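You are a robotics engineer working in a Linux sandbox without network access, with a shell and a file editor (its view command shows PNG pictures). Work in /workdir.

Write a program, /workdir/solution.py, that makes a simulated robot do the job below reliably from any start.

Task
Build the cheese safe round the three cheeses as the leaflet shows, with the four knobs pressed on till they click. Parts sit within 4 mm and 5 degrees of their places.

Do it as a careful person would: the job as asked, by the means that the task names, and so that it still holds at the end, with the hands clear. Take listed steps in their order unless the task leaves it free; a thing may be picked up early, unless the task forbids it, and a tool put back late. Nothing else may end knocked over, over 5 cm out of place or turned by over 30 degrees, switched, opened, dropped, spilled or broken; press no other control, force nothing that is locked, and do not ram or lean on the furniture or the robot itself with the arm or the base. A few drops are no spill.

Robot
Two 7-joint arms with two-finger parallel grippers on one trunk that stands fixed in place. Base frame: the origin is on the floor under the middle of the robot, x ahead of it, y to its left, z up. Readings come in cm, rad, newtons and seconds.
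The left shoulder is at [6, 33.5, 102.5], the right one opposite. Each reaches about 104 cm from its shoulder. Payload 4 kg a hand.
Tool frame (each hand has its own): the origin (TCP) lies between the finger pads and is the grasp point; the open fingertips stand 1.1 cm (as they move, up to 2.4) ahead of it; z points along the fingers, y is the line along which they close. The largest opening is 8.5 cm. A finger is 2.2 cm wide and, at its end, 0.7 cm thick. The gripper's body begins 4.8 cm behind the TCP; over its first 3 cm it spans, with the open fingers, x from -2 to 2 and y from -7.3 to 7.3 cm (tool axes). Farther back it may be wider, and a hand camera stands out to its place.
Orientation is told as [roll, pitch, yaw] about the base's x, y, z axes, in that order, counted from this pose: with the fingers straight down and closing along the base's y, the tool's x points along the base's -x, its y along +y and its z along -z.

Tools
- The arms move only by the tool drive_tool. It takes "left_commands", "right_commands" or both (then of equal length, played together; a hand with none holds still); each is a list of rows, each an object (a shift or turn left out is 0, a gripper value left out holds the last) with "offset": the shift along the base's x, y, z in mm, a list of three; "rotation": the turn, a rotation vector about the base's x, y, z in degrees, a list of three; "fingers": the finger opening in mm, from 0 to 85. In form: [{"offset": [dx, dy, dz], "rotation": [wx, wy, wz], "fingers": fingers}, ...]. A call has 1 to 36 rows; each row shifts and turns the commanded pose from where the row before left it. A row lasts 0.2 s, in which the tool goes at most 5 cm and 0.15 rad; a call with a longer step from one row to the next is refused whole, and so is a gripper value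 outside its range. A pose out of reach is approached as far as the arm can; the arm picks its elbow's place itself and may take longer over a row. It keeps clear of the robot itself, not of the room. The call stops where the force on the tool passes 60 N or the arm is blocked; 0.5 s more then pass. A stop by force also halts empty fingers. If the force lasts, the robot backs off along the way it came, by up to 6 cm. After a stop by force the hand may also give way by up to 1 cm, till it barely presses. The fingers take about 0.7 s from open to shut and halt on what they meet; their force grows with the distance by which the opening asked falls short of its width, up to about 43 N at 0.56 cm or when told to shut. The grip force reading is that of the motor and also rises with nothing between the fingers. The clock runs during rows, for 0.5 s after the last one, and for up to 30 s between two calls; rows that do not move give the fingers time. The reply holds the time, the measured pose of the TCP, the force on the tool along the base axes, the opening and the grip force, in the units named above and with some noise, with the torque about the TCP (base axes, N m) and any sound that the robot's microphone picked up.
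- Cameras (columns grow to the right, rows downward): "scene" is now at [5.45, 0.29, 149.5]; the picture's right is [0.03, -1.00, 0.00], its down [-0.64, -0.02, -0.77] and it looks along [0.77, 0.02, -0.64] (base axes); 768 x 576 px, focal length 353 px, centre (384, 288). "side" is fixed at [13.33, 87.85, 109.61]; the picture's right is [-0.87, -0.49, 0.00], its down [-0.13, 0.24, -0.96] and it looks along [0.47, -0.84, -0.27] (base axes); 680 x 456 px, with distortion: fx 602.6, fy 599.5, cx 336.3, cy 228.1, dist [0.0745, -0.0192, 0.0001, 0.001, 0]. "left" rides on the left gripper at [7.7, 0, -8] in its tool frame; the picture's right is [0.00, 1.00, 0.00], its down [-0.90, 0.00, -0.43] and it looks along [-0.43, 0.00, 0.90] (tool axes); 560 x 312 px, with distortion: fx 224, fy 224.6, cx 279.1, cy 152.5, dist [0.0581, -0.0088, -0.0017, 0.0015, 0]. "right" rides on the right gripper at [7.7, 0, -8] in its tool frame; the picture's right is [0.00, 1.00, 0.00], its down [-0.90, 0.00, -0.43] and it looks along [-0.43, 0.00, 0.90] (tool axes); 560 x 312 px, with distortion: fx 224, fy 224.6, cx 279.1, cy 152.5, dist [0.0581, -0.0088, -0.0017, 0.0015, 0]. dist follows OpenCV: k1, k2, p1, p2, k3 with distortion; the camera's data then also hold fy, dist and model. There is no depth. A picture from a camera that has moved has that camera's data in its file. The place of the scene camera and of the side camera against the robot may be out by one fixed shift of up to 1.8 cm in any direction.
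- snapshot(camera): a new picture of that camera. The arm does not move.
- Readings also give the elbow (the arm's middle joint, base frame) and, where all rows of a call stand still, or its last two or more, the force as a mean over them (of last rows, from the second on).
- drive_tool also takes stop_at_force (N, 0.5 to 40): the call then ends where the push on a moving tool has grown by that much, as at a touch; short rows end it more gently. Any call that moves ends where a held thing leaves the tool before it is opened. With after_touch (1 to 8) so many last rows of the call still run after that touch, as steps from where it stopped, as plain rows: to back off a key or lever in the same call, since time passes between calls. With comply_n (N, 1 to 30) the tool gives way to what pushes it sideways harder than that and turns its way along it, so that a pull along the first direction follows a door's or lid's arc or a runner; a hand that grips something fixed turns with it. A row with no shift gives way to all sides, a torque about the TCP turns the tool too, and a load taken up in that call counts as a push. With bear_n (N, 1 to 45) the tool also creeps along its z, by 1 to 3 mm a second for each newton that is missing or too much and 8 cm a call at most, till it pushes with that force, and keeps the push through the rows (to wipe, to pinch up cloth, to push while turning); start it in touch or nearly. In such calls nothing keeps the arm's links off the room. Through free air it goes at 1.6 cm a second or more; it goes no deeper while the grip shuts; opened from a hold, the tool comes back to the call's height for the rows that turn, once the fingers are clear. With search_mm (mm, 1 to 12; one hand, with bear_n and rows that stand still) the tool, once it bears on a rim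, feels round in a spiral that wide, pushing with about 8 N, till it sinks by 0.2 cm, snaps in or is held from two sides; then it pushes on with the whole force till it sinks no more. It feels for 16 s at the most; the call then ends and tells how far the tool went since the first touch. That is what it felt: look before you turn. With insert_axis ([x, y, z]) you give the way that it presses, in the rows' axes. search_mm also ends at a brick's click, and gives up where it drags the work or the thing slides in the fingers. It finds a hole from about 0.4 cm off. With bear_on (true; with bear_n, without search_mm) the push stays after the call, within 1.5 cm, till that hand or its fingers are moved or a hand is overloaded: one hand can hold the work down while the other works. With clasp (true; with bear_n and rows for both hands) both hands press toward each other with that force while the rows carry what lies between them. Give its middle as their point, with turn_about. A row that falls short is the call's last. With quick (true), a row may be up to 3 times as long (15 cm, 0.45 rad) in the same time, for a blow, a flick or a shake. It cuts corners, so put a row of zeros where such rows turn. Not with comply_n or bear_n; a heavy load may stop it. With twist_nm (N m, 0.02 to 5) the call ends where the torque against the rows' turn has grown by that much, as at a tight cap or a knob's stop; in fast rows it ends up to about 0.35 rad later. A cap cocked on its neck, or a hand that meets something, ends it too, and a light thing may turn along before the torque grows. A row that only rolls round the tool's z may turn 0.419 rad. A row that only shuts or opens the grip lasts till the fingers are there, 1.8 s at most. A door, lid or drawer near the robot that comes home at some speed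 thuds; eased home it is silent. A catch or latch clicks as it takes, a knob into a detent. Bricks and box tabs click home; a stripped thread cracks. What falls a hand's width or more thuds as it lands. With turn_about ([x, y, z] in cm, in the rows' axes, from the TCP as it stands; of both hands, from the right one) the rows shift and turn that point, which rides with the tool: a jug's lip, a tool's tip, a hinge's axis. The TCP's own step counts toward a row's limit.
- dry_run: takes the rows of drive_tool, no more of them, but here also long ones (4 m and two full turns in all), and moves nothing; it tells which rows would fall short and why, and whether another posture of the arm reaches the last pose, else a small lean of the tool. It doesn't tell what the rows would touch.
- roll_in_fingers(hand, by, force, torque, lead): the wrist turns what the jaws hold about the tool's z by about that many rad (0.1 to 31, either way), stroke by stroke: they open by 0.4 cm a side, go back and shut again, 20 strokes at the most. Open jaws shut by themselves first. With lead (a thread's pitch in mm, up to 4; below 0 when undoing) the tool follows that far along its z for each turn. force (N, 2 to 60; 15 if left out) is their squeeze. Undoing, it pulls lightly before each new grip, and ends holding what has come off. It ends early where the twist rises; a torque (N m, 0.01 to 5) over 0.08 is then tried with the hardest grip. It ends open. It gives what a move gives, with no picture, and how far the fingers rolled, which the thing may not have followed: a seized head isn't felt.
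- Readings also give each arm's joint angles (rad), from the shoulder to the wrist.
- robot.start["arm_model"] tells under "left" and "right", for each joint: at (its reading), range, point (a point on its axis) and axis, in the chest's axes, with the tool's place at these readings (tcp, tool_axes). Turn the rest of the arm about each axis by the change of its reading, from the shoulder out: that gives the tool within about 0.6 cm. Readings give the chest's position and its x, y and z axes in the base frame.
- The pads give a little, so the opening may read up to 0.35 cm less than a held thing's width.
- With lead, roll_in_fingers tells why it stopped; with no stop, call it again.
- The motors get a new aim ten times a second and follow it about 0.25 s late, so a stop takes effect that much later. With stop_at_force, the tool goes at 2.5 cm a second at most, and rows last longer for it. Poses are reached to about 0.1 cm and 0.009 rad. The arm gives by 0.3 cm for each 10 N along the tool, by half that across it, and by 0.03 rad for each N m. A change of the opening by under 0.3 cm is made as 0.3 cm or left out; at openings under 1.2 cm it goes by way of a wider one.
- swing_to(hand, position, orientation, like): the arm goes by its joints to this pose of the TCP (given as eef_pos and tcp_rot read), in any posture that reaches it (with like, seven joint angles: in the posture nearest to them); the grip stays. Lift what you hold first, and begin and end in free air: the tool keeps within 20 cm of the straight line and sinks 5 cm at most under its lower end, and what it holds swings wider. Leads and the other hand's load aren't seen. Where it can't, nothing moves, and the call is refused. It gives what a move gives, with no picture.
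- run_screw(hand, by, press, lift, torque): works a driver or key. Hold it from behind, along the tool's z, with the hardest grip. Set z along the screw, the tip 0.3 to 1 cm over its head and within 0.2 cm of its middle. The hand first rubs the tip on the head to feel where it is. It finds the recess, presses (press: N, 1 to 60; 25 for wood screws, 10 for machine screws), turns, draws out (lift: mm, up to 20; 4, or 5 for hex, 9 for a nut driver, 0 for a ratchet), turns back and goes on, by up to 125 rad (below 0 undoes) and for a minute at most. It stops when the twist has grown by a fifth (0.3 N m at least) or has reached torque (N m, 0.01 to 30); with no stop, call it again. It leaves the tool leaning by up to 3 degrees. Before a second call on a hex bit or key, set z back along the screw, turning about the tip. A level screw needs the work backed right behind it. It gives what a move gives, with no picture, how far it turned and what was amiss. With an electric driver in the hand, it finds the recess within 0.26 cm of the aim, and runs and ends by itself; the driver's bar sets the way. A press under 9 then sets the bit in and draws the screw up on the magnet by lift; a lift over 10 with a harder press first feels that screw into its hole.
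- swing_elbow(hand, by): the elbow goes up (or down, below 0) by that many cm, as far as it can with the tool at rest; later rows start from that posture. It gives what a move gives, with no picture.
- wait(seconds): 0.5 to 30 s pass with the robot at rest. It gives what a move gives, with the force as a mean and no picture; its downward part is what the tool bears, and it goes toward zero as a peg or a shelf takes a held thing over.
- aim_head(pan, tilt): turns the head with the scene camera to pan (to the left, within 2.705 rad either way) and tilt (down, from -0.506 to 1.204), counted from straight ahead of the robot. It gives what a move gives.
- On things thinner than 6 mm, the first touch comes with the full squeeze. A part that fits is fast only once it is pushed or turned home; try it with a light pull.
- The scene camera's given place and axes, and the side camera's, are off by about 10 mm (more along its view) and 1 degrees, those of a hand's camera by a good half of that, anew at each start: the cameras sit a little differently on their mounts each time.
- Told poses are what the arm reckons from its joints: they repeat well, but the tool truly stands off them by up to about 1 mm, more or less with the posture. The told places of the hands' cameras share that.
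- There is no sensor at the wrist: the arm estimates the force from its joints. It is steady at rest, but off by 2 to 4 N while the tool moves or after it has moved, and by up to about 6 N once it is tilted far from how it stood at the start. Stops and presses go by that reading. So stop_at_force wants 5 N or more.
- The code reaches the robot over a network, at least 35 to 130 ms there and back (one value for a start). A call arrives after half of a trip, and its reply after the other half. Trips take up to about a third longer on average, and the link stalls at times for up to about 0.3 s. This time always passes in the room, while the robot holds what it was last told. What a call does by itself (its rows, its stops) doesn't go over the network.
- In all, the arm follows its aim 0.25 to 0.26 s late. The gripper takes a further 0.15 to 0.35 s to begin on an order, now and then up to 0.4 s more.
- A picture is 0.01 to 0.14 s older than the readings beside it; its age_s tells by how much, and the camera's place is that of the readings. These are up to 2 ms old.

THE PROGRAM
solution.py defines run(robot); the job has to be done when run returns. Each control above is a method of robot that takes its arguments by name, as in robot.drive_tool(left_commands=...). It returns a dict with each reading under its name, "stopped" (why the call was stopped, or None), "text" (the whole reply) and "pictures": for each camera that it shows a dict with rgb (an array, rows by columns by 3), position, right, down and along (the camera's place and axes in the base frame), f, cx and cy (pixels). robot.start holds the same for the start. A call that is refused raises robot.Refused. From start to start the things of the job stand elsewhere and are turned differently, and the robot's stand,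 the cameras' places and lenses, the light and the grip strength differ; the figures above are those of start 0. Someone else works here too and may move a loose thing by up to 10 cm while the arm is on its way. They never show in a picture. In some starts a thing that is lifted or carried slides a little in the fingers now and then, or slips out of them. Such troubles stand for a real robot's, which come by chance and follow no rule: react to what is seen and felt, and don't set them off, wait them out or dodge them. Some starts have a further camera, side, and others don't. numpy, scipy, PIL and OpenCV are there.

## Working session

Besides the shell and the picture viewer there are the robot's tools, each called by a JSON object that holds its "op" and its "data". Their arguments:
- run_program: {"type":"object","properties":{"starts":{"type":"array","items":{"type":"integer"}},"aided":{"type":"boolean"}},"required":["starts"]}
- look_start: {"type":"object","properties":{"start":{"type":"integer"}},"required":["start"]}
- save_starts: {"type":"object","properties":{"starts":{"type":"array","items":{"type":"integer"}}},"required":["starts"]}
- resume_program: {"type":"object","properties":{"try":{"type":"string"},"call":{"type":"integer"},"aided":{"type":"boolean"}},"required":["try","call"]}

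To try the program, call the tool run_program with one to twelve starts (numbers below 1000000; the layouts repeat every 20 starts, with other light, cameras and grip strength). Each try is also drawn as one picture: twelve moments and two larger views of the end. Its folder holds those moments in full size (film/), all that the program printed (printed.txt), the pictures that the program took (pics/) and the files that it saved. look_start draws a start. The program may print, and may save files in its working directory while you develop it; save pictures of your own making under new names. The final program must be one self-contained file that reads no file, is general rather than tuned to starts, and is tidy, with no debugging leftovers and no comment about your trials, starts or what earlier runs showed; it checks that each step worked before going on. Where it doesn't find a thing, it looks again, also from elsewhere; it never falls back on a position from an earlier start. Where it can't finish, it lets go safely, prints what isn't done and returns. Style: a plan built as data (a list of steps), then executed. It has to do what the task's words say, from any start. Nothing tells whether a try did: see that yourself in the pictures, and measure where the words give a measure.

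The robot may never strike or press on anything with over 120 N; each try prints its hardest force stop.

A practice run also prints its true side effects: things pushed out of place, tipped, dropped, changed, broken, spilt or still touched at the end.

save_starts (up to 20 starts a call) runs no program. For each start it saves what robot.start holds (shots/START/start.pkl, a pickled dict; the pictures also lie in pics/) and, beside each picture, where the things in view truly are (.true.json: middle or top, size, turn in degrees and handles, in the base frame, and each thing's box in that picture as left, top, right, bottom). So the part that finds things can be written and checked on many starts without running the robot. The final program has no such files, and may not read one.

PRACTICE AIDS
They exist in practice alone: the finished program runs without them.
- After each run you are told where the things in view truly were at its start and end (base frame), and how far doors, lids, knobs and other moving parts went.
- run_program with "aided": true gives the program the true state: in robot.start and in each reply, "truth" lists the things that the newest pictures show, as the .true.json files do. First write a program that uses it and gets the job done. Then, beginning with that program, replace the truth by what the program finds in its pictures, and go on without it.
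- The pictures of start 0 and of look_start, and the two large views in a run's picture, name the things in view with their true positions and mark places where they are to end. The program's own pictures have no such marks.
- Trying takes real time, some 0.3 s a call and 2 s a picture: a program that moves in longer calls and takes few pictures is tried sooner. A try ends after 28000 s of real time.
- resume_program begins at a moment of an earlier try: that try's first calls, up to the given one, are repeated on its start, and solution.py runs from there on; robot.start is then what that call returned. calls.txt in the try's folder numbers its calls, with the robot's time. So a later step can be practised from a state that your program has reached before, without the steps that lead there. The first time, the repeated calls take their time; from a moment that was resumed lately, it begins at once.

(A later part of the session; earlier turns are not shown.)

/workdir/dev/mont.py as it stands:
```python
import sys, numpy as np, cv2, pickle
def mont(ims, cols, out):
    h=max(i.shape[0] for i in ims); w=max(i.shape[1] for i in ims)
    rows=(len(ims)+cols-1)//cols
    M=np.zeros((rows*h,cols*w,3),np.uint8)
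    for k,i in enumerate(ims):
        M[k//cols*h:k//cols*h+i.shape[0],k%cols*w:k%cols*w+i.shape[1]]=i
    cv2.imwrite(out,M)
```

View /workdir/view/scenes.png

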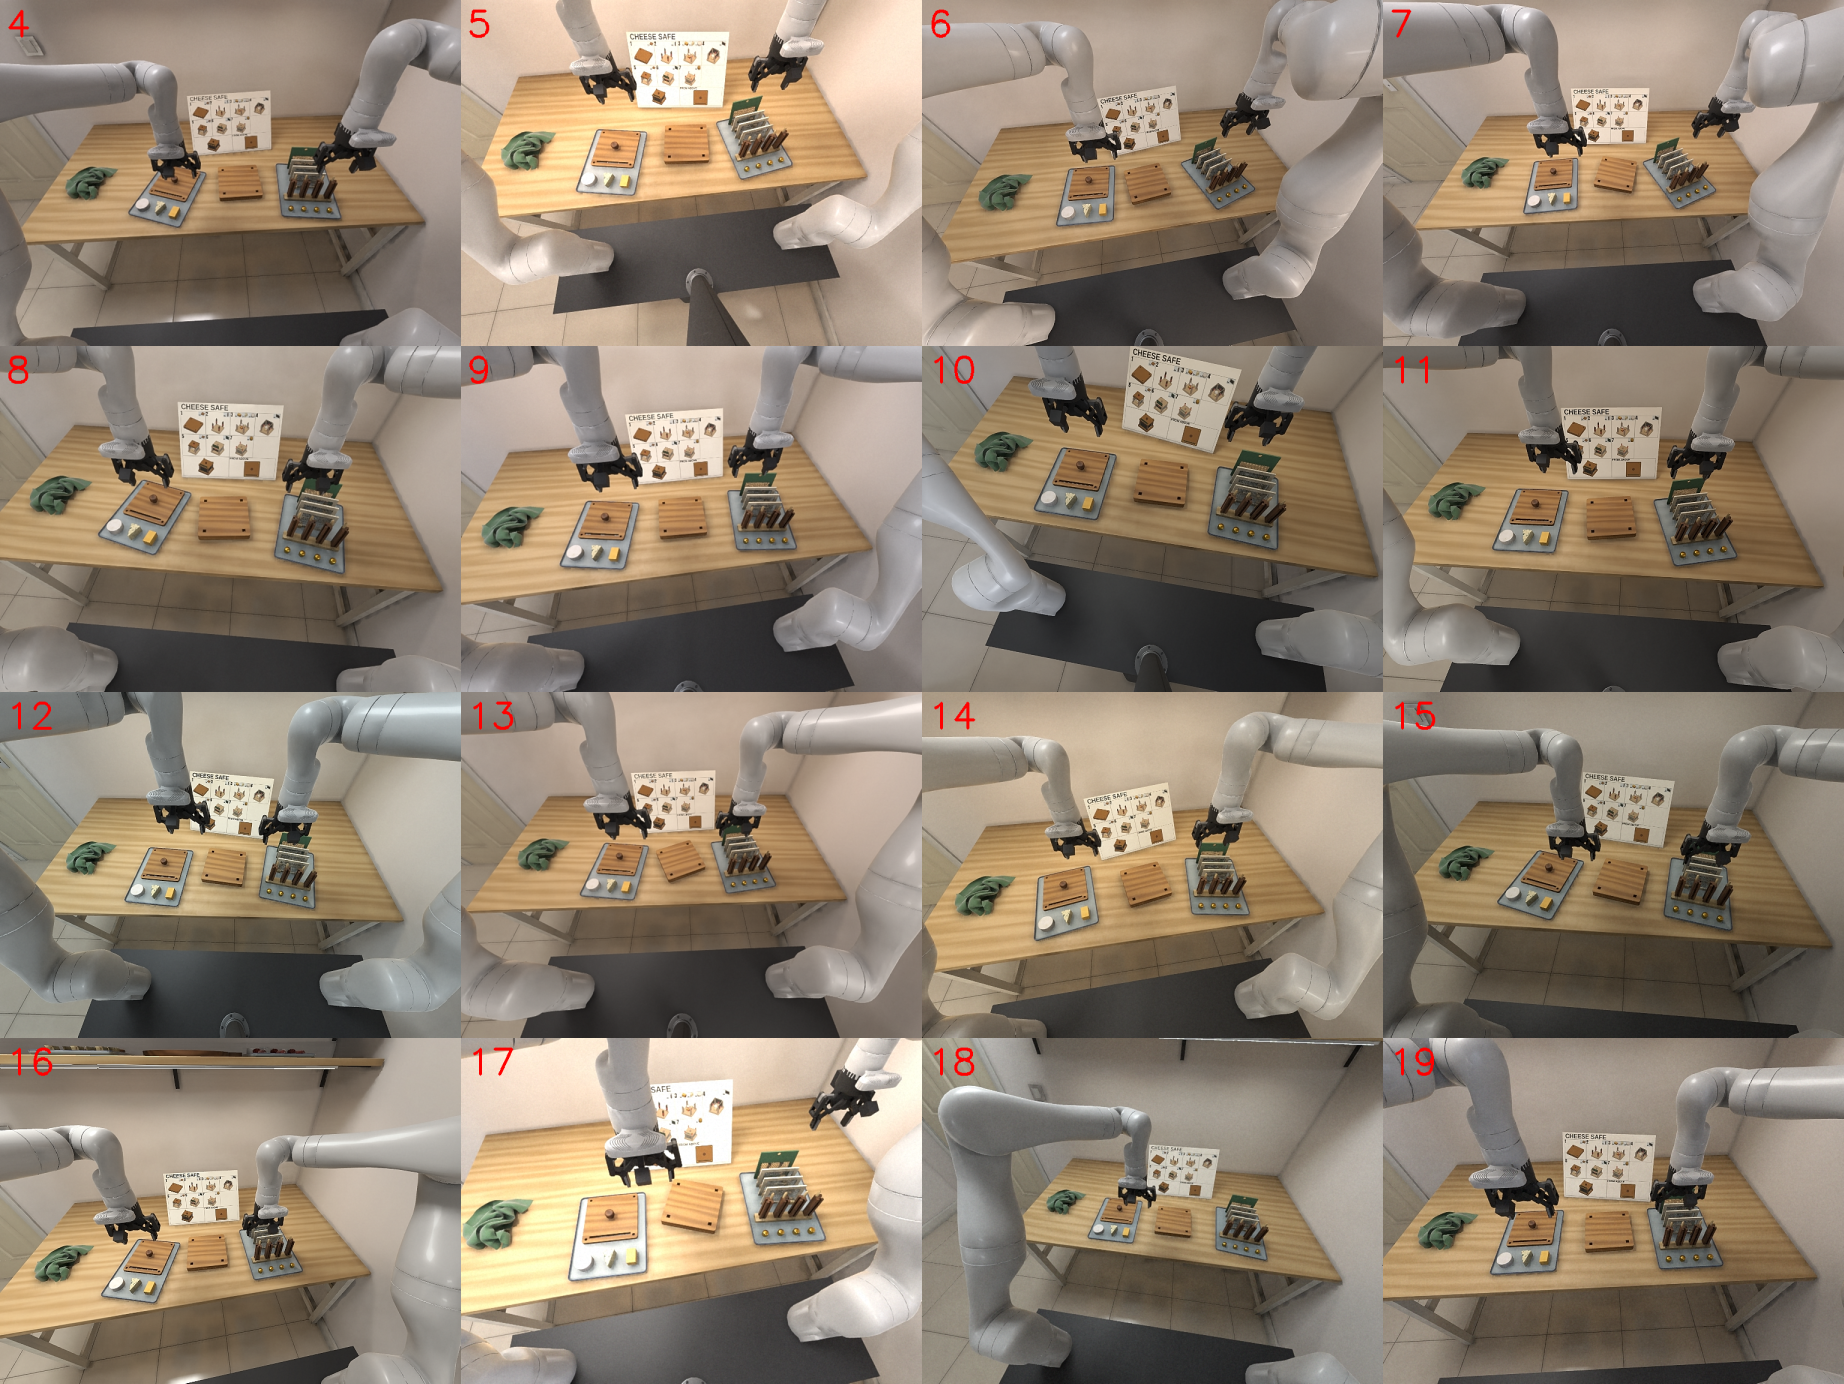

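{"op": "look_start", "data": {"start": 10}}

```text
clock: 0.0
left_eef_pos: [46.81, 27.71, 103.18]
left_tcp_rot: [0.004, -0.002, 0.0]
left_force: [0.0, 0.0, 0.0]
left_moment: [0.0, 0.0, 0.0]
left_width: 8.51
left_grip_force: 0.0
left_joint angles: [2.377, -0.824, 1.428, 1.625, 0.819, 1.641, 2.199]
left_elbow: [28.7, 53.29, 131.51]
right_eef_pos: [51.7, -16.71, 102.64]
right_tcp_rot: [-0.002, 0.0, -0.002]
right_force: [0.0, 0.0, 0.0]
right_moment: [0.0, 0.0, 0.0]
right_width: 8.51
right_grip_force: 0.0
right_joint angles: [-0.061, 0.527, -0.681, 1.339, 0.33, 1.391, 2.527]
right_elbow: [26.7, -34.91, 139.11]
chest position: [-0.02, 0.0, 102.47]
chest axes: [[1.0, 0.0, 0.0], [0.0, 1.0, 0.0], [0.0, 0.0, 1.0]]
head pan, tilt: [0.154, 1.098]
pictures: runs/002_start10/pics/000_scene.png, runs/002_start10/pics/000_right.png, runs/002_start10/pics/000_left.png, runs/002_start10/pics/000_side.png
```

View /workdir/runs/002_start10/pics/000_side.png

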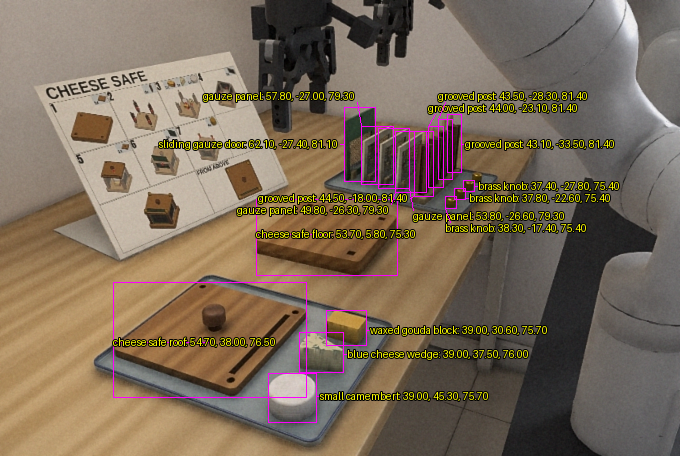

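```bash
cd /workdir; python3 -c "
import cv2
i=cv2.imread('shots/10/pics/000_scene.png')[0:200,320:550]
cv2.imwrite('view/a.png',cv2.resize(i,None,fx=5,fy=5,interpolation=cv2.INTER_CUBIC))
"
```

```text
(no output)
```

View /workdir/view/a.png

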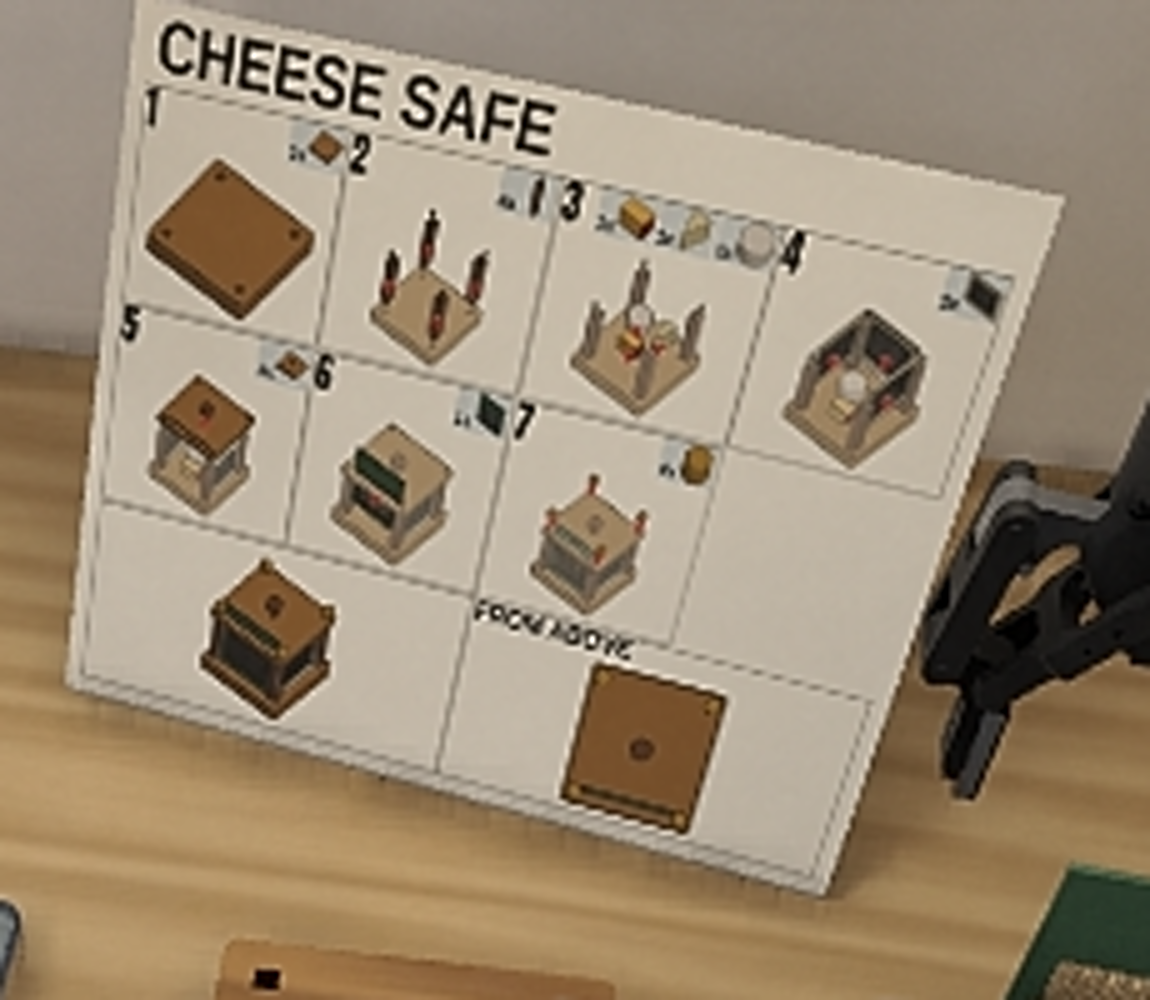

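```bash
cd /workdir; cat > dev/cam.py <<'E'
import numpy as np, cv2, pickle
def ray(p,u,v):
    K=np.array([[p['f'],0,p['cx']],[0,p.get('fy',p['f']),p['cy']],[0,0,1.]])
    x,y=cv2.undistortPoints(np.array([[[u,v]]],float),K,np.array(p.get('dist',np.zeros(5)),float))[0,0]
    d=x*np.array(p['right'])+y*np.array(p['down'])+np.array(p['along']); return np.array(p['position']),d/np.linalg.norm(d)
def tri(rs):
    A=np.zeros((3,3));b=np.zeros(3)
    for o,d in rs:
        M=np.eye(3)-np.outer(d,d);A+=M;b+=M@o
    return np.linalg.solve(A,b)
def onz(p,u,v,z):
    o,d=ray(p,u,v); return o+d*(z-o[2])/d[2]
E
python3 -c "
import sys; sys.path.insert(0,'dev')
from cam import *
s=pickle.load(open('shots/10/start.pkl','rb'))['pictures']
for a,b in [((347,0),(35,86)),((532,40),(230,51)),((333,137),(110,259)),((485,179),(289,187))]:
    print(tri([ray(s['scene'],*a),ray(s['side'],*b)]), onz(s['scene'],*a,74))
"
```

```text
[ 96.02469448  24.12929285 100.24673913] [150.16480758  37.35118136  74.        ]
[ 87.41360288 -16.8981932   99.99104672] [135.59361055 -27.16264214  74.        ]
[82.86765856 27.83322002 73.58652111] [81.76756907 27.50477504 74.        ]
[ 73.16808316 -13.95973486  73.25149008] [ 72.88229217 -13.82141872  74.        ]
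```

```bash
cd /workdir; cat > dev/base.py <<'E'
import numpy as np, cv2, pickle, time
from scipy.spatial.transform import Rotation as Rot
R0=np.diag([-1.,1,-1])
def rz(a): return Rot.from_euler('z',a,degrees=True).as_matrix()
def ry(a): return Rot.from_euler('y',a,degrees=True).as_matrix()
def rx(a): return Rot.from_euler('x',a,degrees=True).as_matrix()
class Rig:
    def __init__(s,robot):
        s.r=robot; s.last=robot.start; s.n=0; s.saved=[]
    def pose(s,h):
        return np.array(s.last[h+'_eef_pos'],float), Rot.from_euler('xyz',s.last[h+'_tcp_rot']).as_matrix()@R0
    def move(s,h,p,R=None,fingers=None,step=4.5,**kw):
        p0,Ra=s.pose(h)
        R=Ra if R is None else R
        d=np.array(p,float)-p0; w=Rot.from_matrix(R@Ra.T).as_rotvec()
        n=int(max(1,np.ceil(np.linalg.norm(d)/step),np.ceil(np.linalg.norm(w)/0.14)))
        row={'offset':list(d*10/n),'rotation':list(np.degrees(w)/n)}
        if fingers is not None: row['fingers']=fingers
        for k in range(0,n,36):
            s.last=s.r.drive_tool(**{h+'_commands':[row]*min(36,n-k)},**kw)
        print('move',h,np.round(p,2),'->',s.last[h+'_eef_pos'],s.last[h+'_tcp_rot'],s.last['stopped'],list(s.last['pictures']))
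        return s.last
    def snap(s,c,name=None):
        r=s.r.snapshot(camera=c); s.last=r
        p=dict(r['pictures'][c]); p['reading']={k:v for k,v in r.items() if k!='pictures'}
        p['name']=name
        s.saved.append(p)
        return p
    def dump(s):
        pickle.dump(s.saved,open('snaps.pkl','wb'))
CAM=np.array([7.7,0,-8.])
def cam_pose(eye,target,yaw):
    """tool pose so that camera at eye looks at target"""
    a=np.array(target,float)-eye; a/=np.linalg.norm(a)
    pitch=np.degrees(np.arccos(-a[2]))
    yw=np.degrees(np.arctan2(a[1],a[0])) if yaw is None else yaw
    R=rz(yw)@ry(-(pitch-25.5))@R0
    return np.array(eye)-R@CAM,R
E
cat > dev/e1.py <<'E'
def run(robot):
    g=Rig(robot)
    print([a for a in dir(robot) if not a.startswith('_')])
    TL,TR,BL,BR=map(np.array,([96,24.1,100.2],[87.4,-16.9,100],[82.5,27.7,74],[73,-13.9,74]))
    n=np.cross(BL-TL,TR-TL); n/=np.linalg.norm(n)
    print(n)
    def P(u,v): return (TL*(1-u)+TR*u)*(1-v)+(BL*(1-u)+BR*u)*v
    g.move('right',[45,-35,105])
    r=g.move('left',[55,15,103])
    print(r['text']); print(r.keys())
    for (u,v,d) in [(0.5,0.5,30),(0.15,0.27,17),(0.38,0.27,17),(0.62,0.27,17),(0.85,0.27,17),(0.62,0.55,17),(0.38,0.55,17),(0.15,0.55,17),(0.27,0.82,18),(0.73,0.82,18)]:
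        t=P(u,v)
        p,R=cam_pose(t+n*d,t,None)
        g.move('left',p,R)
        g.snap('left')
    g.move('left',[55,15,103],R0)
    g.dump()
E
cat dev/base.py dev/e1.py > solution.py
```

```text
(no output)
```

{"op": "run_program", "data": {"starts": [10], "aided": true}}

```text
start 10: the program crashed; ended at 6 s after 4 calls; force stops 0; side effects: none; picture: runs/003_start10/film.png
truly, at the start (base frame, cm): cheese safe floor middle [53.7, 5.8, 75.3], turned -88.0 degrees; grooved post middle [44.5, -18.0, 81.4], turned -95.0 degrees; grooved post middle [44.0, -23.1, 81.4], turned -5.0 degrees; grooved post middle [43.5, -28.3, 81.4], turned -95.0 degrees; grooved post middle [43.1, -33.5, 81.4], turned -5.0 degrees; gauze panel middle [49.8, -26.3, 79.3], turned -95.0 degrees; gauze panel middle [53.8, -26.6, 79.3], turned -95.0 degrees; gauze panel middle [57.8, -27.0, 79.3], turned -95.0 degrees; sliding gauze door middle [62.1, -27.4, 81.1], turned -95.0 degrees; small camembert middle [39.0, 45.3, 75.7], turned 0.0 degrees; blue cheese wedge middle [39.0, 37.5, 76.0], turned 0.0 degrees; waxed gouda block middle [39.0, 30.6, 75.7], turned 0.0 degrees; cheese safe roof middle [54.7, 38.0, 76.5], turned -90.0 degrees; brass knob middle [38.3, -17.4, 75.4], turned -95.0 degrees; brass knob middle [37.8, -22.6, 75.4], turned -95.0 degrees; brass knob middle [37.4, -27.8, 75.4], turned -95.0 degrees
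truly, at the end (base frame, cm): cheese safe floor middle [53.7, 5.8, 75.3], turned -88.0 degrees; grooved post middle [44.5, -18.0, 81.4], turned -95.0 degrees; grooved post middle [44.0, -23.1, 81.4], turned -5.0 degrees; grooved post middle [43.5, -28.3, 81.4], turned -95.0 degrees; grooved post middle [43.1, -33.5, 81.4], turned -5.0 degrees; gauze panel middle [49.8, -26.3, 79.3], turned -95.0 degrees; gauze panel middle [53.8, -26.6, 79.3], turned -95.0 degrees; gauze panel middle [57.8, -27.0, 79.3], turned -95.0 degrees; sliding gauze door middle [62.1, -27.4, 81.1], turned -95.0 degrees; small camembert middle [39.0, 45.3, 75.7], turned 0.0 degrees; blue cheese wedge middle [39.0, 37.5, 76.0], turned 0.0 degrees; waxed gouda block middle [39.0, 30.6, 75.7], turned 0.0 degrees; cheese safe roof middle [54.7, 38.0, 76.5], turned -90.0 degrees; brass knob middle [38.3, -17.4, 75.4], turned -95.0 degrees; brass knob middle [37.8, -22.6, 75.4], turned -95.0 degrees; brass knob middle [37.4, -27.8, 75.4], turned -95.0 degrees
['Refused', 'start']
[-0.86434331  0.17900877  0.46996436]
move right [ 45 -35 105] -> [44.99, -35.03, 105.03] [0.0, 0.0, -0.003] None []
move left [ 55  15 103] -> [54.94, 15.14, 103.05] [0.004, -0.002, 0.0] None []
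clock: 3.9
left_eef_pos: [54.94, 15.14, 103.05]
left_tcp_rot: [0.004, -0.002, 0.0]
left_force: [-0.5, 0.8, -0.2]
left_moment: [-0.12, -0.13, 0.01]
left_width: 8.51
left_grip_force: 0.0
left_joint angles: [2.861, -0.904, 1.653, 1.234, 0.916, 1.716, 2.169]
left_elbow: [37.71, 40.9, 128.99]
right_eef_pos: [45.02, -34.99, 105.03]
right_tcp_rot: [-0.002, 0.002, -0.002]
right_force: [1.0, 0.7, 0.8]
right_moment: [0.15, 0.26, 0.0]
right_width: 8.51
right_grip_force: 0.0
right_joint angles: [-0.59, 0.276, -0.702, 1.593, 0.183, 1.34, 3.004]
right_elbow: [14.8, -39.68, 143.1]
left joints allow a turn about the tool's z of: [1.047, -5.585]
chest position: [-0.02, 0.0, 102.47]
chest axes: [[1.0, 0.0, 0.0], [0.0, 1.0, 0.0], [0.0, 0.0, 1.0]]
head pan, tilt: [0.154, 1.098]
dict_keys(['stopped', 'text', 'clock', 'left_eef_pos', 'left_tcp_rot', 'left_force', 'left_moment', 'left_width', 'left_grip_force', 'left_joint angles', 'left_elbow', 'right_eef_pos', 'right_tcp_rot', 'right_force', 'right_moment', 'right_width', 'right_grip_force', 'right_joint angles', 'right_elbow', "left joints allow a turn about the tool's z of", 'chest position', 'chest axes', 'head pan, tilt', 'truth', 'pictures'])
move left [69.51  8.4  99.29] -> [69.48, 8.29, 99.28] [-0.001, -0.633, -0.206] None []
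Traceback (most recent call last):
  File "solution.py", line 52, in run
    g.move('left',p,R)
    ~~~~~~^^^^^^^^^^^^
  File "solution.py", line 13, in move
    p0,Ra=s.pose(h)
          ~~~~~~^^^
  File "solution.py", line 11, in pose
    return np.array(s.last[h+'_eef_pos'],float), Rot.from_euler('xyz',s.last[h+'_tcp_rot']).as_matrix()@R0
                    ~~~~~~^^^^^^^^^^^^^^
KeyError: 'left_eef_pos'
```

```bash
cd /workdir; sed -i "s/r=s.r.snapshot(camera=c); s.last=r/r=s.r.snapshot(camera=c)/; s/p\['name'\]=name/p['name']=name; p['last']={k:v for k,v in s.last.items() if k!='pictures'}/" dev/base.py; cat dev/base.py dev/e1.py > solution.py; ls -R runs/003_start10
```

```text
runs/003_start10:
calls.txt
film
film.png
pics
printed.txt
solution.py

runs/003_start10/film:
00_0s.png
01_0s.png
02_0s.png
03_6s.png
04_6s.png
05_6s.png
06_6s.png
07_6s.png
08_6s.png
09_6s.png
10_6s.png
11_6s.png

runs/003_start10/pics:
000_left.json
000_left.png
000_right.json
000_right.png
000_scene.json
000_scene.png
000_side.json
000_side.png
005_left.json
005_left.png
```

{"op": "run_program", "data": {"starts": [10], "aided": true}}

```text
start 10: the program ran to its end; ended at 20 s after 23 calls; force stops 0; side effects: none; picture: runs/004_start10/film.png
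truly, at the start (base frame, cm): cheese safe floor middle [53.7, 5.8, 75.3], turned -88.0 degrees; grooved post middle [44.5, -18.0, 81.4], turned -95.0 degrees; grooved post middle [44.0, -23.1, 81.4], turned -5.0 degrees; grooved post middle [43.5, -28.3, 81.4], turned -95.0 degrees; grooved post middle [43.1, -33.5, 81.4], turned -5.0 degrees; gauze panel middle [49.8, -26.3, 79.3], turned -95.0 degrees; gauze panel middle [53.8, -26.6, 79.3], turned -95.0 degrees; gauze panel middle [57.8, -27.0, 79.3], turned -95.0 degrees; sliding gauze door middle [62.1, -27.4, 81.1], turned -95.0 degrees; small camembert middle [39.0, 45.3, 75.7], turned 0.0 degrees; blue cheese wedge middle [39.0, 37.5, 76.0], turned 0.0 degrees; waxed gouda block middle [39.0, 30.6, 75.7], turned 0.0 degrees; cheese safe roof middle [54.7, 38.0, 76.5], turned -90.0 degrees; brass knob middle [38.3, -17.4, 75.4], turned -95.0 degrees; brass knob middle [37.8, -22.6, 75.4], turned -95.0 degrees; brass knob middle [37.4, -27.8, 75.4], turned -95.0 degrees
truly, at the end (base frame, cm): cheese safe floor middle [53.7, 5.8, 75.3], turned -88.0 degrees; grooved post middle [44.5, -18.0, 81.4], turned -95.0 degrees; grooved post middle [44.0, -23.1, 81.4], turned -5.0 degrees; grooved post middle [43.5, -28.3, 81.4], turned -95.0 degrees; grooved post middle [43.1, -33.5, 81.4], turned -5.0 degrees; gauze panel middle [49.8, -26.3, 79.3], turned -95.0 degrees; gauze panel middle [53.8, -26.6, 79.3], turned -95.0 degrees; gauze panel middle [57.8, -27.0, 79.3], turned -95.0 degrees; sliding gauze door middle [62.1, -27.4, 81.1], turned -95.0 degrees; small camembert middle [39.0, 45.3, 75.7], turned 0.0 degrees; blue cheese wedge middle [39.0, 37.5, 76.0], turned 0.0 degrees; waxed gouda block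 middle [39.0, 30.6, 75.7], turned 0.0 degrees; cheese safe roof middle [54.7, 38.0, 76.5], turned -90.0 degrees; brass knob middle [38.3, -17.4, 75.4], turned -95.0 degrees; brass knob middle [37.8, -22.6, 75.4], turned -95.0 degrees; brass knob middle [37.4, -27.8, 75.4], turned -95.0 degrees
['Refused', 'start']
[-0.86434331  0.17900877  0.46996436]
move right [ 45 -35 105] -> [44.91, -34.99, 105.03] [0.002, -0.002, -0.002] None []
move left [ 55  15 103] -> [54.99, 14.99, 102.98] [0.004, 0.0, 0.0] None []
clock: 3.1
left_eef_pos: [54.99, 14.99, 102.98]
left_tcp_rot: [0.004, 0.0, 0.0]
left_force: [-1.0, 0.9, 0.4]
left_moment: [-0.15, -0.22, 0.02]
left_width: 8.51
left_grip_force: 0.1
left_joint angles: [2.866, -0.906, 1.656, 1.229, 0.918, 1.719, 2.169]
left_elbow: [37.81, 40.72, 128.88]
right_eef_pos: [45.03, -35.01, 104.99]
right_tcp_rot: [-0.002, 0.0, -0.001]
right_force: [0.9, 1.6, 0.1]
right_moment: [-0.04, 0.22, -0.02]
right_width: 8.51
right_grip_force: 0.0
right_joint angles: [-0.59, 0.276, -0.702, 1.595, 0.183, 1.339, 3.004]
right_elbow: [14.82, -39.7, 143.1]
left joints allow a turn about the tool's z of: [1.047, -5.585]
chest position: [-0.02, 0.0, 102.47]
chest axes: [[1.0, -0.0001, 0.0], [0.0001, 1.0, 0.0], [0.0, 0.0, 1.0]]
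head pan, tilt: [0.154, 1.098]
dict_keys(['stopped', 'text', 'clock', 'left_eef_pos', 'left_tcp_rot', 'left_force', 'left_moment', 'left_width', 'left_grip_force', 'left_joint angles', 'left_elbow', 'right_eef_pos', 'right_tcp_rot', 'right_force', 'right_moment', 'right_width', 'right_grip_force', 'right_joint angles', 'right_elbow', "left joints allow a turn about the tool's z of", 'chest position', 'chest axes', 'head pan, tilt', 'truth', 'pictures'])
move left [69.51  8.4  99.29] -> [69.5, 8.41, 99.27] [0.002, -0.639, -0.207] None []
move left [87.05 19.72 99.24] -> [87.1, 19.8, 99.17] [-0.003, -0.634, -0.201] None []
move left [85.02 10.25 99.2 ] -> [84.97, 10.12, 99.26] [0.0, -0.641, -0.204] None []
move left [82.9   0.37 99.17] -> [84.73, 9.23, 99.22] [0.0, -0.639, -0.203] None []
move left [80.86 -9.09 99.13] -> [84.74, 9.1, 99.28] [-0.002, -0.641, -0.203] None []
move left [78.96  1.28 91.87] -> [83.58, 7.7, 97.85] [-0.002, -0.642, -0.203] None []
move left [81.14 11.2  91.89] -> [81.19, 11.08, 91.92] [-0.001, -0.634, -0.201] None []
move left [83.24 20.7  91.91] -> [83.21, 20.79, 91.87] [-0.003, -0.634, -0.199] None []
move left [77.57 16.85 85.31] -> [77.55, 16.92, 85.28] [-0.001, -0.64, -0.203] None []
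move left [73.27 -2.24 85.29] -> [74.05, 1.2, 85.34] [0.005, -0.637, -0.215] None []
move left [ 55  15 103] -> [55.01, 15.04, 102.92] [0.002, -0.007, 0.007] None []
```

```bash
cd /workdir; ls runs/004_start10 runs/004_start10/pics; cat runs/004_start10/calls.txt | head -30; python3 -c "
import sys; sys.path.insert(0,'dev')
from mont import *
S=pickle.load(open('runs/004_start10/snaps.pkl','rb'))
print(S[0]['reading'])
ims=[cv2.resize(p['rgb'][::-1,::-1,::-1].copy(),None,fx=1.7,fy=1.7,interpolation=cv2.INTER_CUBIC) for p in S]
mont([ims[k] for k in (0,1,2,6,7,8)],2,'view/a.png')
"
```

```text
runs/004_start10:
calls.txt
film
film.png
pics
printed.txt
snaps.pkl
solution.py

runs/004_start10/pics:
000_left.json
000_left.png
000_right.json
000_right.png
000_scene.json
000_scene.png
000_side.json
000_side.png
004_left.json
004_left.png
007_left.json
007_left.png
009_left.json
009_left.png
011_left.json
011_left.png
013_left.json
013_left.png
015_left.json
015_left.png
018_left.json
018_left.png
020_left.json
020_left.png
022_left.json
022_left.png
025_left.json
025_left.png
1 1.6 s drive_tool
2 3.1 s drive_tool
3 4.8 s drive_tool
4 4.8 s snapshot
5 6.6 s drive_tool
6 6.7 s snapshot
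7 8.0 s drive_tool
8 8.1 s snapshot
9 9.3 s drive_tool
10 9.3 s snapshot
11 10.1 s drive_tool
12 10.2 s snapshot
13 10.9 s drive_tool
14 11.0 s snapshot
15 12.8 s drive_tool
16 12.9 s snapshot
17 14.2 s drive_tool
18 14.3 s snapshot
19 16.2 s drive_tool
20 16.3 s snapshot
21 17.9 s drive_tool
22 17.9 s snapshot
23 20.1 s drive_tool
{'stopped': None, 'text': 'taken', 'taken': '', 'truth': [{'name': 'cheese safe floor', 'centre': [53.7, 5.8, 75.3], 'size': [19.0, 19.0, 2.6], 'yaw': -88.0, 'tilt': 0, 'foot_top_z': [74.0, 76.6]}, {'name': 'grooved post', 'centre': [44.5, -18.0, 81.4], 'size': [2.2, 2.2, 14.1], 'yaw': -95.0, 'tilt': 0, 'foot_top_z': [74.4, 88.5]}, {'name': 'grooved post', 'centre': [44.0, -23.1, 81.4], 'size': [2.2, 2.2, 14.1], 'yaw': -5.0, 'tilt': 0, 'foot_top_z': [74.4, 88.5]}, {'name': 'grooved post', 'centre': [43.5, -28.3, 81.4], 'size': [2.2, 2.2, 14.1], 'yaw': -95.0, 'tilt': 0, 'foot_top_z': [74.4, 88.5]}, {'name': 'grooved post', 'centre': [43.1, -33.5, 81.4], 'size': [2.2, 2.2, 14.1], 'yaw': -5.0, 'tilt': 0, 'foot_top_z': [74.4, 88.5]}, {'name': 'gauze panel', 'centre': [49.8, -26.3, 79.3], 'size': [13.2, 0.5, 9.8], 'yaw': -95.0, 'tilt': 0, 'foot_top_z': [74.4, 84.2]}, {'name': 'gauze panel', 'centre': [53.8, -26.6, 79.3], 'size': [13.2, 0.5, 9.8], 'yaw': -95.0, 'tilt': 0, 'foot_top_z': [74.4, 84.2]}, {'name': 'gauze panel', 'centre': [57.8, -27.0, 79.3], 'size': [13.2, 0.5, 9.8], 'yaw': -95.0, 'tilt': 0, 'foot_top_z': [74.4, 84.2]}, {'name': 'sliding gauze door', 'centre': [62.1, -27.4, 81.1], 'size': [13.2, 0.5, 13.4], 'yaw': -95.0, 'tilt': 3, 'foot_top_z': [74.4, 87.8]}, {'name': 'small camembert', 'centre': [39.0, 45.3, 75.7], 'size': [5.4, 5.4, 2.6], 'yaw': 0.0, 'tilt': 0, 'foot_top_z': [74.4, 77.0]}, {'name': 'blue cheese wedge', 'centre': [39.0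, 37.5, 76.0], 'size': [5.2, 3.6, 3.2], 'yaw': 0.0, 'tilt': 0, 'foot_top_z': [74.4, 77.6]}, {'name': 'waxed gouda block', 'centre': [39.0, 30.6, 75.7], 'size': [4.6, 2.8, 2.6], 'yaw': 0.0, 'tilt': 0, 'foot_top_z': [74.4, 77.0]}, {'name': 'cheese safe roof', 'centre': [54.7, 38.0, 76.5], 'size': [18.2, 18.2, 4.2], 'yaw': -90.0, 'tilt': 0, 'foot_top_z': [74.4, 78.6]}, {'name': 'brass knob', 'centre': [38.3, -17.4, 75.4], 'size': [2.1, 2.1, 2.0], 'yaw': -95.0, 'tilt': 0, 'foot_top_z': [74.4, 76.4]}, {'name': 'brass knob', 'centre': [37.8, -22.6, 75.4], 'size': [2.1, 2.1, 2.0], 'yaw': -95.0, 'tilt': 0, 'foot_top_z': [74.4, 76.4]}, {'name': 'brass knob', 'centre': [37.4, -27.8, 75.4], 'size': [2.1, 2.1, 2.0], 'yaw': -95.0, 'tilt': 0, 'foot_top_z': [74.4, 76.4]}]}
```

View /workdir/view/a.png

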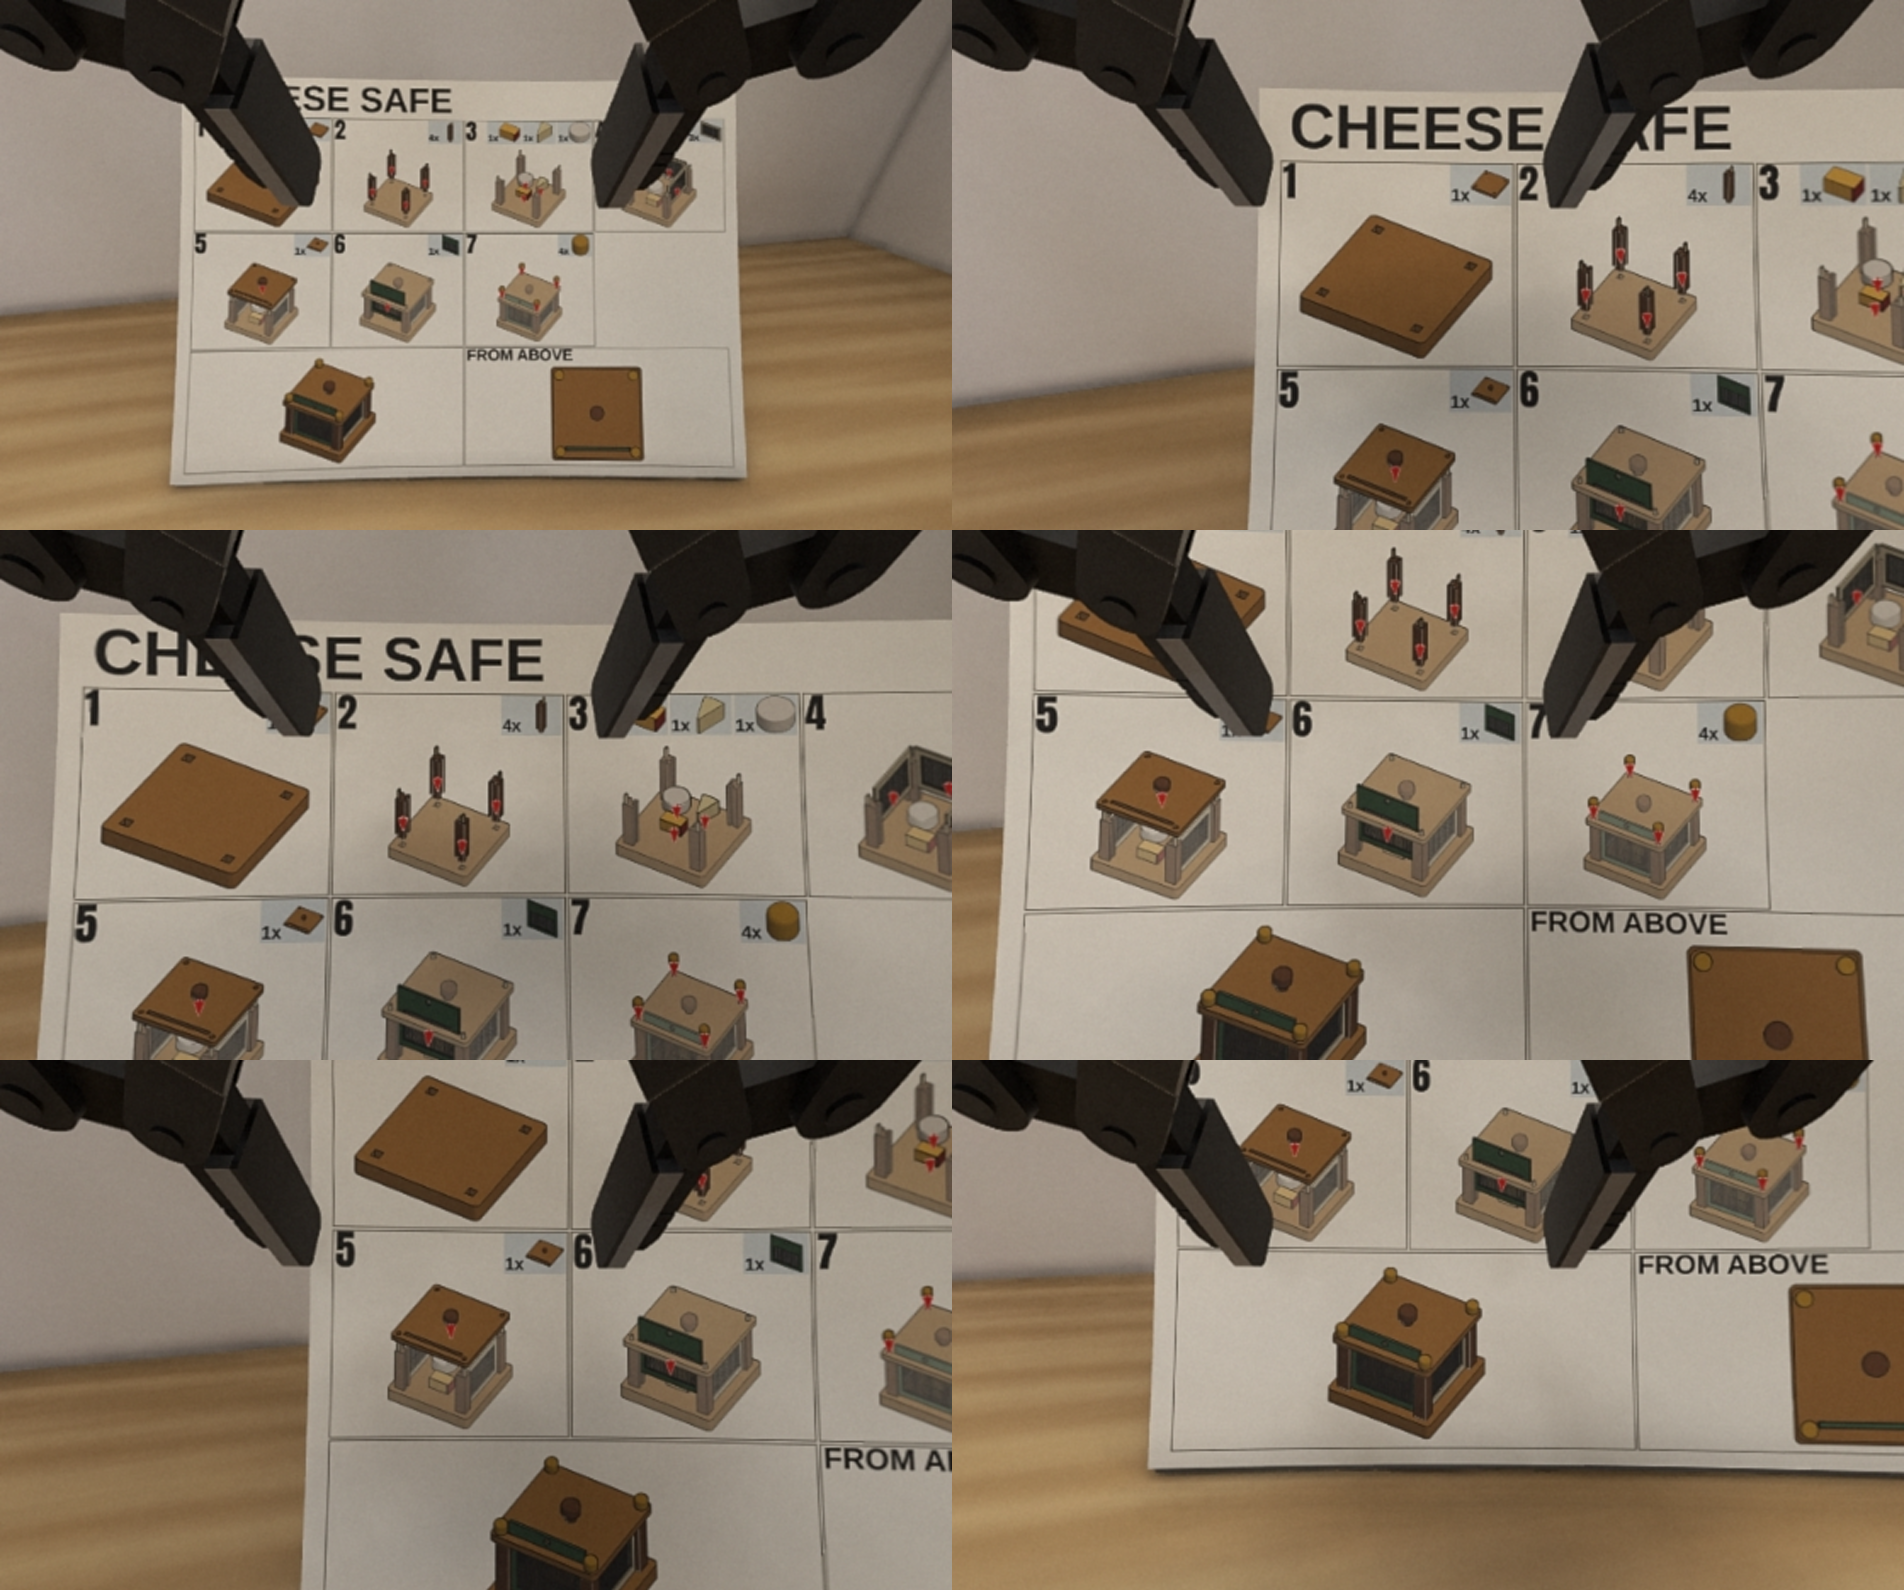

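```bash
cd /workdir; cat > dev/e2.py <<'E'
def run(robot):
    g=Rig(robot)
    TL,TR,BL,BR=map(np.array,([96,24.1,100.2],[87.4,-16.9,100],[82.5,27.7,74],[73,-13.9,74]))
    n=np.cross(BL-TL,TR-TL); n/=np.linalg.norm(n)
    def P(u,v): return (TL*(1-u)+TR*u)*(1-v)+(BL*(1-u)+BR*u)*v
    g.move('left',[50,30,103])
    g.move('right',[55,-10,105])
    for (u,v,d) in [(0.62,0.22,14),(0.625,0.21,13.6),(0.86,0.22,14),(0.865,0.21,13.6),(0.38,0.22,14),(0.15,0.5,14),(0.27,0.78,15),(0.73,0.78,15)]:
        t=P(u,v)
        p,R=cam_pose(t+n*d,t,None)
        g.move('right',p,R)
        g.snap('right','leaf')
    g.move('right',[55,-10,105],R0)
    # floor
    for p in ([53.7,5.8,86],[48,-1,80],[61,13,80]):
        g.move('right',p,R0); g.snap('right','floor')
    g.move('right',[45,-5,100],R0)
    # posts from above and front
    for p in ([48,-26,100],[50,-20.5,91],[49,-31,91],[62,-27,95]):
        g.move('right',p,R0); g.snap('right','posts')
    g.move('right',[38,-26,97],R0)
    for eye,t in (([27,-20,94],[44,-20.5,82]),([26,-30,94],[43,-31,82]),([28,-22,90],[38,-22.6,76])):
        p,R=cam_pose(np.array(eye,float),t,None)
        g.move('right',p,R); g.snap('right','front')
    g.move('right',[38,-26,100],R0)
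    g.move('right',[50,-8,100],rz(-90)@R0)
    for eye,t in (([50,-2,92],[50,-20,80]),([60,-2,92],[58,-20,80])):
        p,R=cam_pose(np.array(eye,float),t,None)
        g.move('right',p,R); g.snap('right','side')
    g.move('right',[50,-8,105],R0)
    for p in ([57,38,88],[42,38,83],[42,45,81],[42,31,81]):
        g.move('left',p,R0); g.snap('left','cheese')
    g.dump()
E
cat dev/base.py dev/e2.py > solution.py
```

```text
(no output)
```

{"op": "run_program", "data": {"starts": [10]}}

```text
start 10: the program ran to its end; ended at 59 s after 56 calls; force stops 0; side effects: none; picture: runs/005_start10/film.png
truly, at the start (base frame, cm): cheese safe floor middle [53.7, 5.8, 75.3], turned -88.0 degrees; grooved post middle [44.5, -18.0, 81.4], turned -95.0 degrees; grooved post middle [44.0, -23.1, 81.4], turned -5.0 degrees; grooved post middle [43.5, -28.3, 81.4], turned -95.0 degrees; grooved post middle [43.1, -33.5, 81.4], turned -5.0 degrees; gauze panel middle [49.8, -26.3, 79.3], turned -95.0 degrees; gauze panel middle [53.8, -26.6, 79.3], turned -95.0 degrees; gauze panel middle [57.8, -27.0, 79.3], turned -95.0 degrees; sliding gauze door middle [62.1, -27.4, 81.1], turned -95.0 degrees; small camembert middle [39.0, 45.3, 75.7], turned 0.0 degrees; blue cheese wedge middle [39.0, 37.5, 76.0], turned 0.0 degrees; waxed gouda block middle [39.0, 30.6, 75.7], turned 0.0 degrees; cheese safe roof middle [54.7, 38.0, 76.5], turned -90.0 degrees; brass knob middle [38.3, -17.4, 75.4], turned -95.0 degrees; brass knob middle [37.8, -22.6, 75.4], turned -95.0 degrees; brass knob middle [37.4, -27.8, 75.4], turned -95.0 degrees
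truly, at the end (base frame, cm): cheese safe floor middle [53.7, 5.8, 75.3], turned -88.0 degrees; grooved post middle [44.5, -18.0, 81.4], turned -95.0 degrees; grooved post middle [44.0, -23.1, 81.4], turned -5.0 degrees; grooved post middle [43.5, -28.3, 81.4], turned -95.0 degrees; grooved post middle [43.1, -33.5, 81.4], turned -5.0 degrees; gauze panel middle [49.8, -26.3, 79.3], turned -95.0 degrees; gauze panel middle [53.8, -26.6, 79.3], turned -95.0 degrees; gauze panel middle [57.8, -27.0, 79.3], turned -95.0 degrees; sliding gauze door middle [62.1, -27.4, 81.1], turned -95.0 degrees; small camembert middle [39.0, 45.3, 75.7], turned 0.0 degrees; blue cheese wedge middle [39.0, 37.5, 76.0], turned 0.0 degrees; waxed gouda block middle [39.0, 30.6, 75.7], turned 0.0 degrees; cheese safe roof middle [54.7, 38.0, 76.5], turned -90.0 degrees; brass knob middle [38.3, -17.4, 75.4], turned -95.0 degrees; brass knob middle [37.8, -22.6, 75.4], turned -95.0 degrees; brass knob middle [37.4, -27.8, 75.4], turned -95.0 degrees
99.06] -> [83.34, -1.21, 99.46] [-0.003, -0.588, -0.185] None []
move right [86.64 -0.63 99.13] -> [83.62, -1.19, 99.42] [-0.002, -0.597, -0.187] None []
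move right [ 84.08 -10.2   99.02] -> [84.06, -10.17, 99.04] [0.009, -0.635, -0.204] None []
move right [ 84.53 -10.5   99.1 ] -> [84.56, -10.5, 99.03] [-0.004, -0.637, -0.206] None []
move right [88.31  9.55 99.1 ] -> [85.89, -3.21, 99.07] [0.0, -0.641, -0.208] None []
move right [86.51 19.99 91.81] -> [85.75, -2.3, 98.71] [0.004, -0.644, -0.199] None []
move right [80.71 16.18 84.94] -> [84.29, 2.19, 95.26] [0.001, -0.653, -0.202] None []
move right [76.43 -2.9  84.92] -> [76.54, -2.92, 84.95] [0.005, -0.635, -0.204] None []
move right [ 55 -10 105] -> [54.91, -10.01, 104.89] [-0.001, -0.004, 0.004] None []
move right [53.7  5.8 86. ] -> [53.85, 5.9, 86.04] [-0.004, 0.005, -0.003] None []
move right [48 -1 80] -> [47.91, -1.09, 80.03] [0.004, 0.004, -0.007] None []
move right [61 13 80] -> [60.98, 13.01, 79.94] [0.002, -0.002, 0.002] None []
move right [ 45  -5 100] -> [44.96, -5.01, 100.0] [0.0, -0.007, 0.002] None []
move right [ 48 -26 100] -> [48.1, -25.95, 100.09] [-0.002, 0.005, 0.004] None []
move right [ 50.  -20.5  91. ] -> [49.97, -20.55, 91.0] [-0.004, 0.002, -0.009] None []
move right [ 49 -31  91] -> [49.04, -30.89, 90.87] [0.005, 0.004, 0.002] None []
move right [ 62 -27  95] -> [61.95, -27.12, 95.13] [-0.002, -0.005, 0.0] None []
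move right [ 38 -26  97] -> [38.08, -25.91, 96.93] [-0.002, -0.005, 0.0] None []
move right [ 37.63 -20.31  90.79] -> [37.63, -20.34, 90.82] [-0.002, -0.506, -0.023] None []
move right [ 36.61 -30.62  90.8 ] -> [37.14, -25.27, 90.86] [0.002, -0.508, -0.042] None []
move right [ 36.97 -22.54  83.47] -> [36.91, -22.54, 83.41] [0.002, -0.176, -0.058] None []
move right [ 38 -26 100] -> [38.01, -26.0, 100.06] [0.0, -0.002, 0.0] None []
move right [ 50  -8 100] -> [50.01, -8.04, 99.94] [-0.005, -0.002, -1.569] None []
move right [ 50.   -12.71  89.07] -> [49.94, -12.72, 89.05] [0.007, -0.534, -1.581] None []
move right [ 58.82 -12.65  89.1 ] -> [58.82, -12.73, 89.09] [-0.009, -0.538, -1.674] None []
move right [ 50  -8 105] -> [50.04, -8.09, 105.01] [0.009, -0.004, -0.004] None []
move left [57 38 88] -> [56.99, 37.94, 88.02] [0.0, 0.002, 0.0] None []
move left [42 38 83] -> [41.97, 38.08, 83.11] [0.0, -0.005, 0.0] None []
move left [42 45 81] -> [42.0, 44.97, 80.93] [-0.004, -0.002, 0.0] None []
move left [42 31 81] -> [42.03, 30.96, 81.0] [0.006, 0.005, 0.0] None []
```

```bash
cd /workdir; cat > dev/show.py <<'E'
import sys; sys.path.insert(0,'/workdir/dev')
from mont import *
run=sys.argv[1]; ks=eval(sys.argv[2]); sc=float(sys.argv[3]) if len(sys.argv)>3 else 1.7
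cols=int(sys.argv[4]) if len(sys.argv)>4 else 2
import glob
S=pickle.load(open(glob.glob(f'/workdir/runs/{run}*/snaps.pkl')[0],'rb'))
ims=[]
for k in ks:
    p=S[k]; i=p['rgb'][:,:,::-1]
    if i.shape[0]==312: i=i[::-1,::-1]
    i=cv2.resize(i.copy(),None,fx=sc,fy=sc,interpolation=cv2.INTER_CUBIC)
    cv2.putText(i,f"{k} {p.get('name')}",(5,20),0,.6,(0,255,255),1); ims.append(i)
mont(ims,cols,'/workdir/view/a.png')
E
python3 dev/show.py 005 '[8,9,10,11,12,13]'; cp view/a.png view/b.png;  python3 dev/show.py 005 '[14,15,16,17,18,19]'
```

```text
(no output)
```

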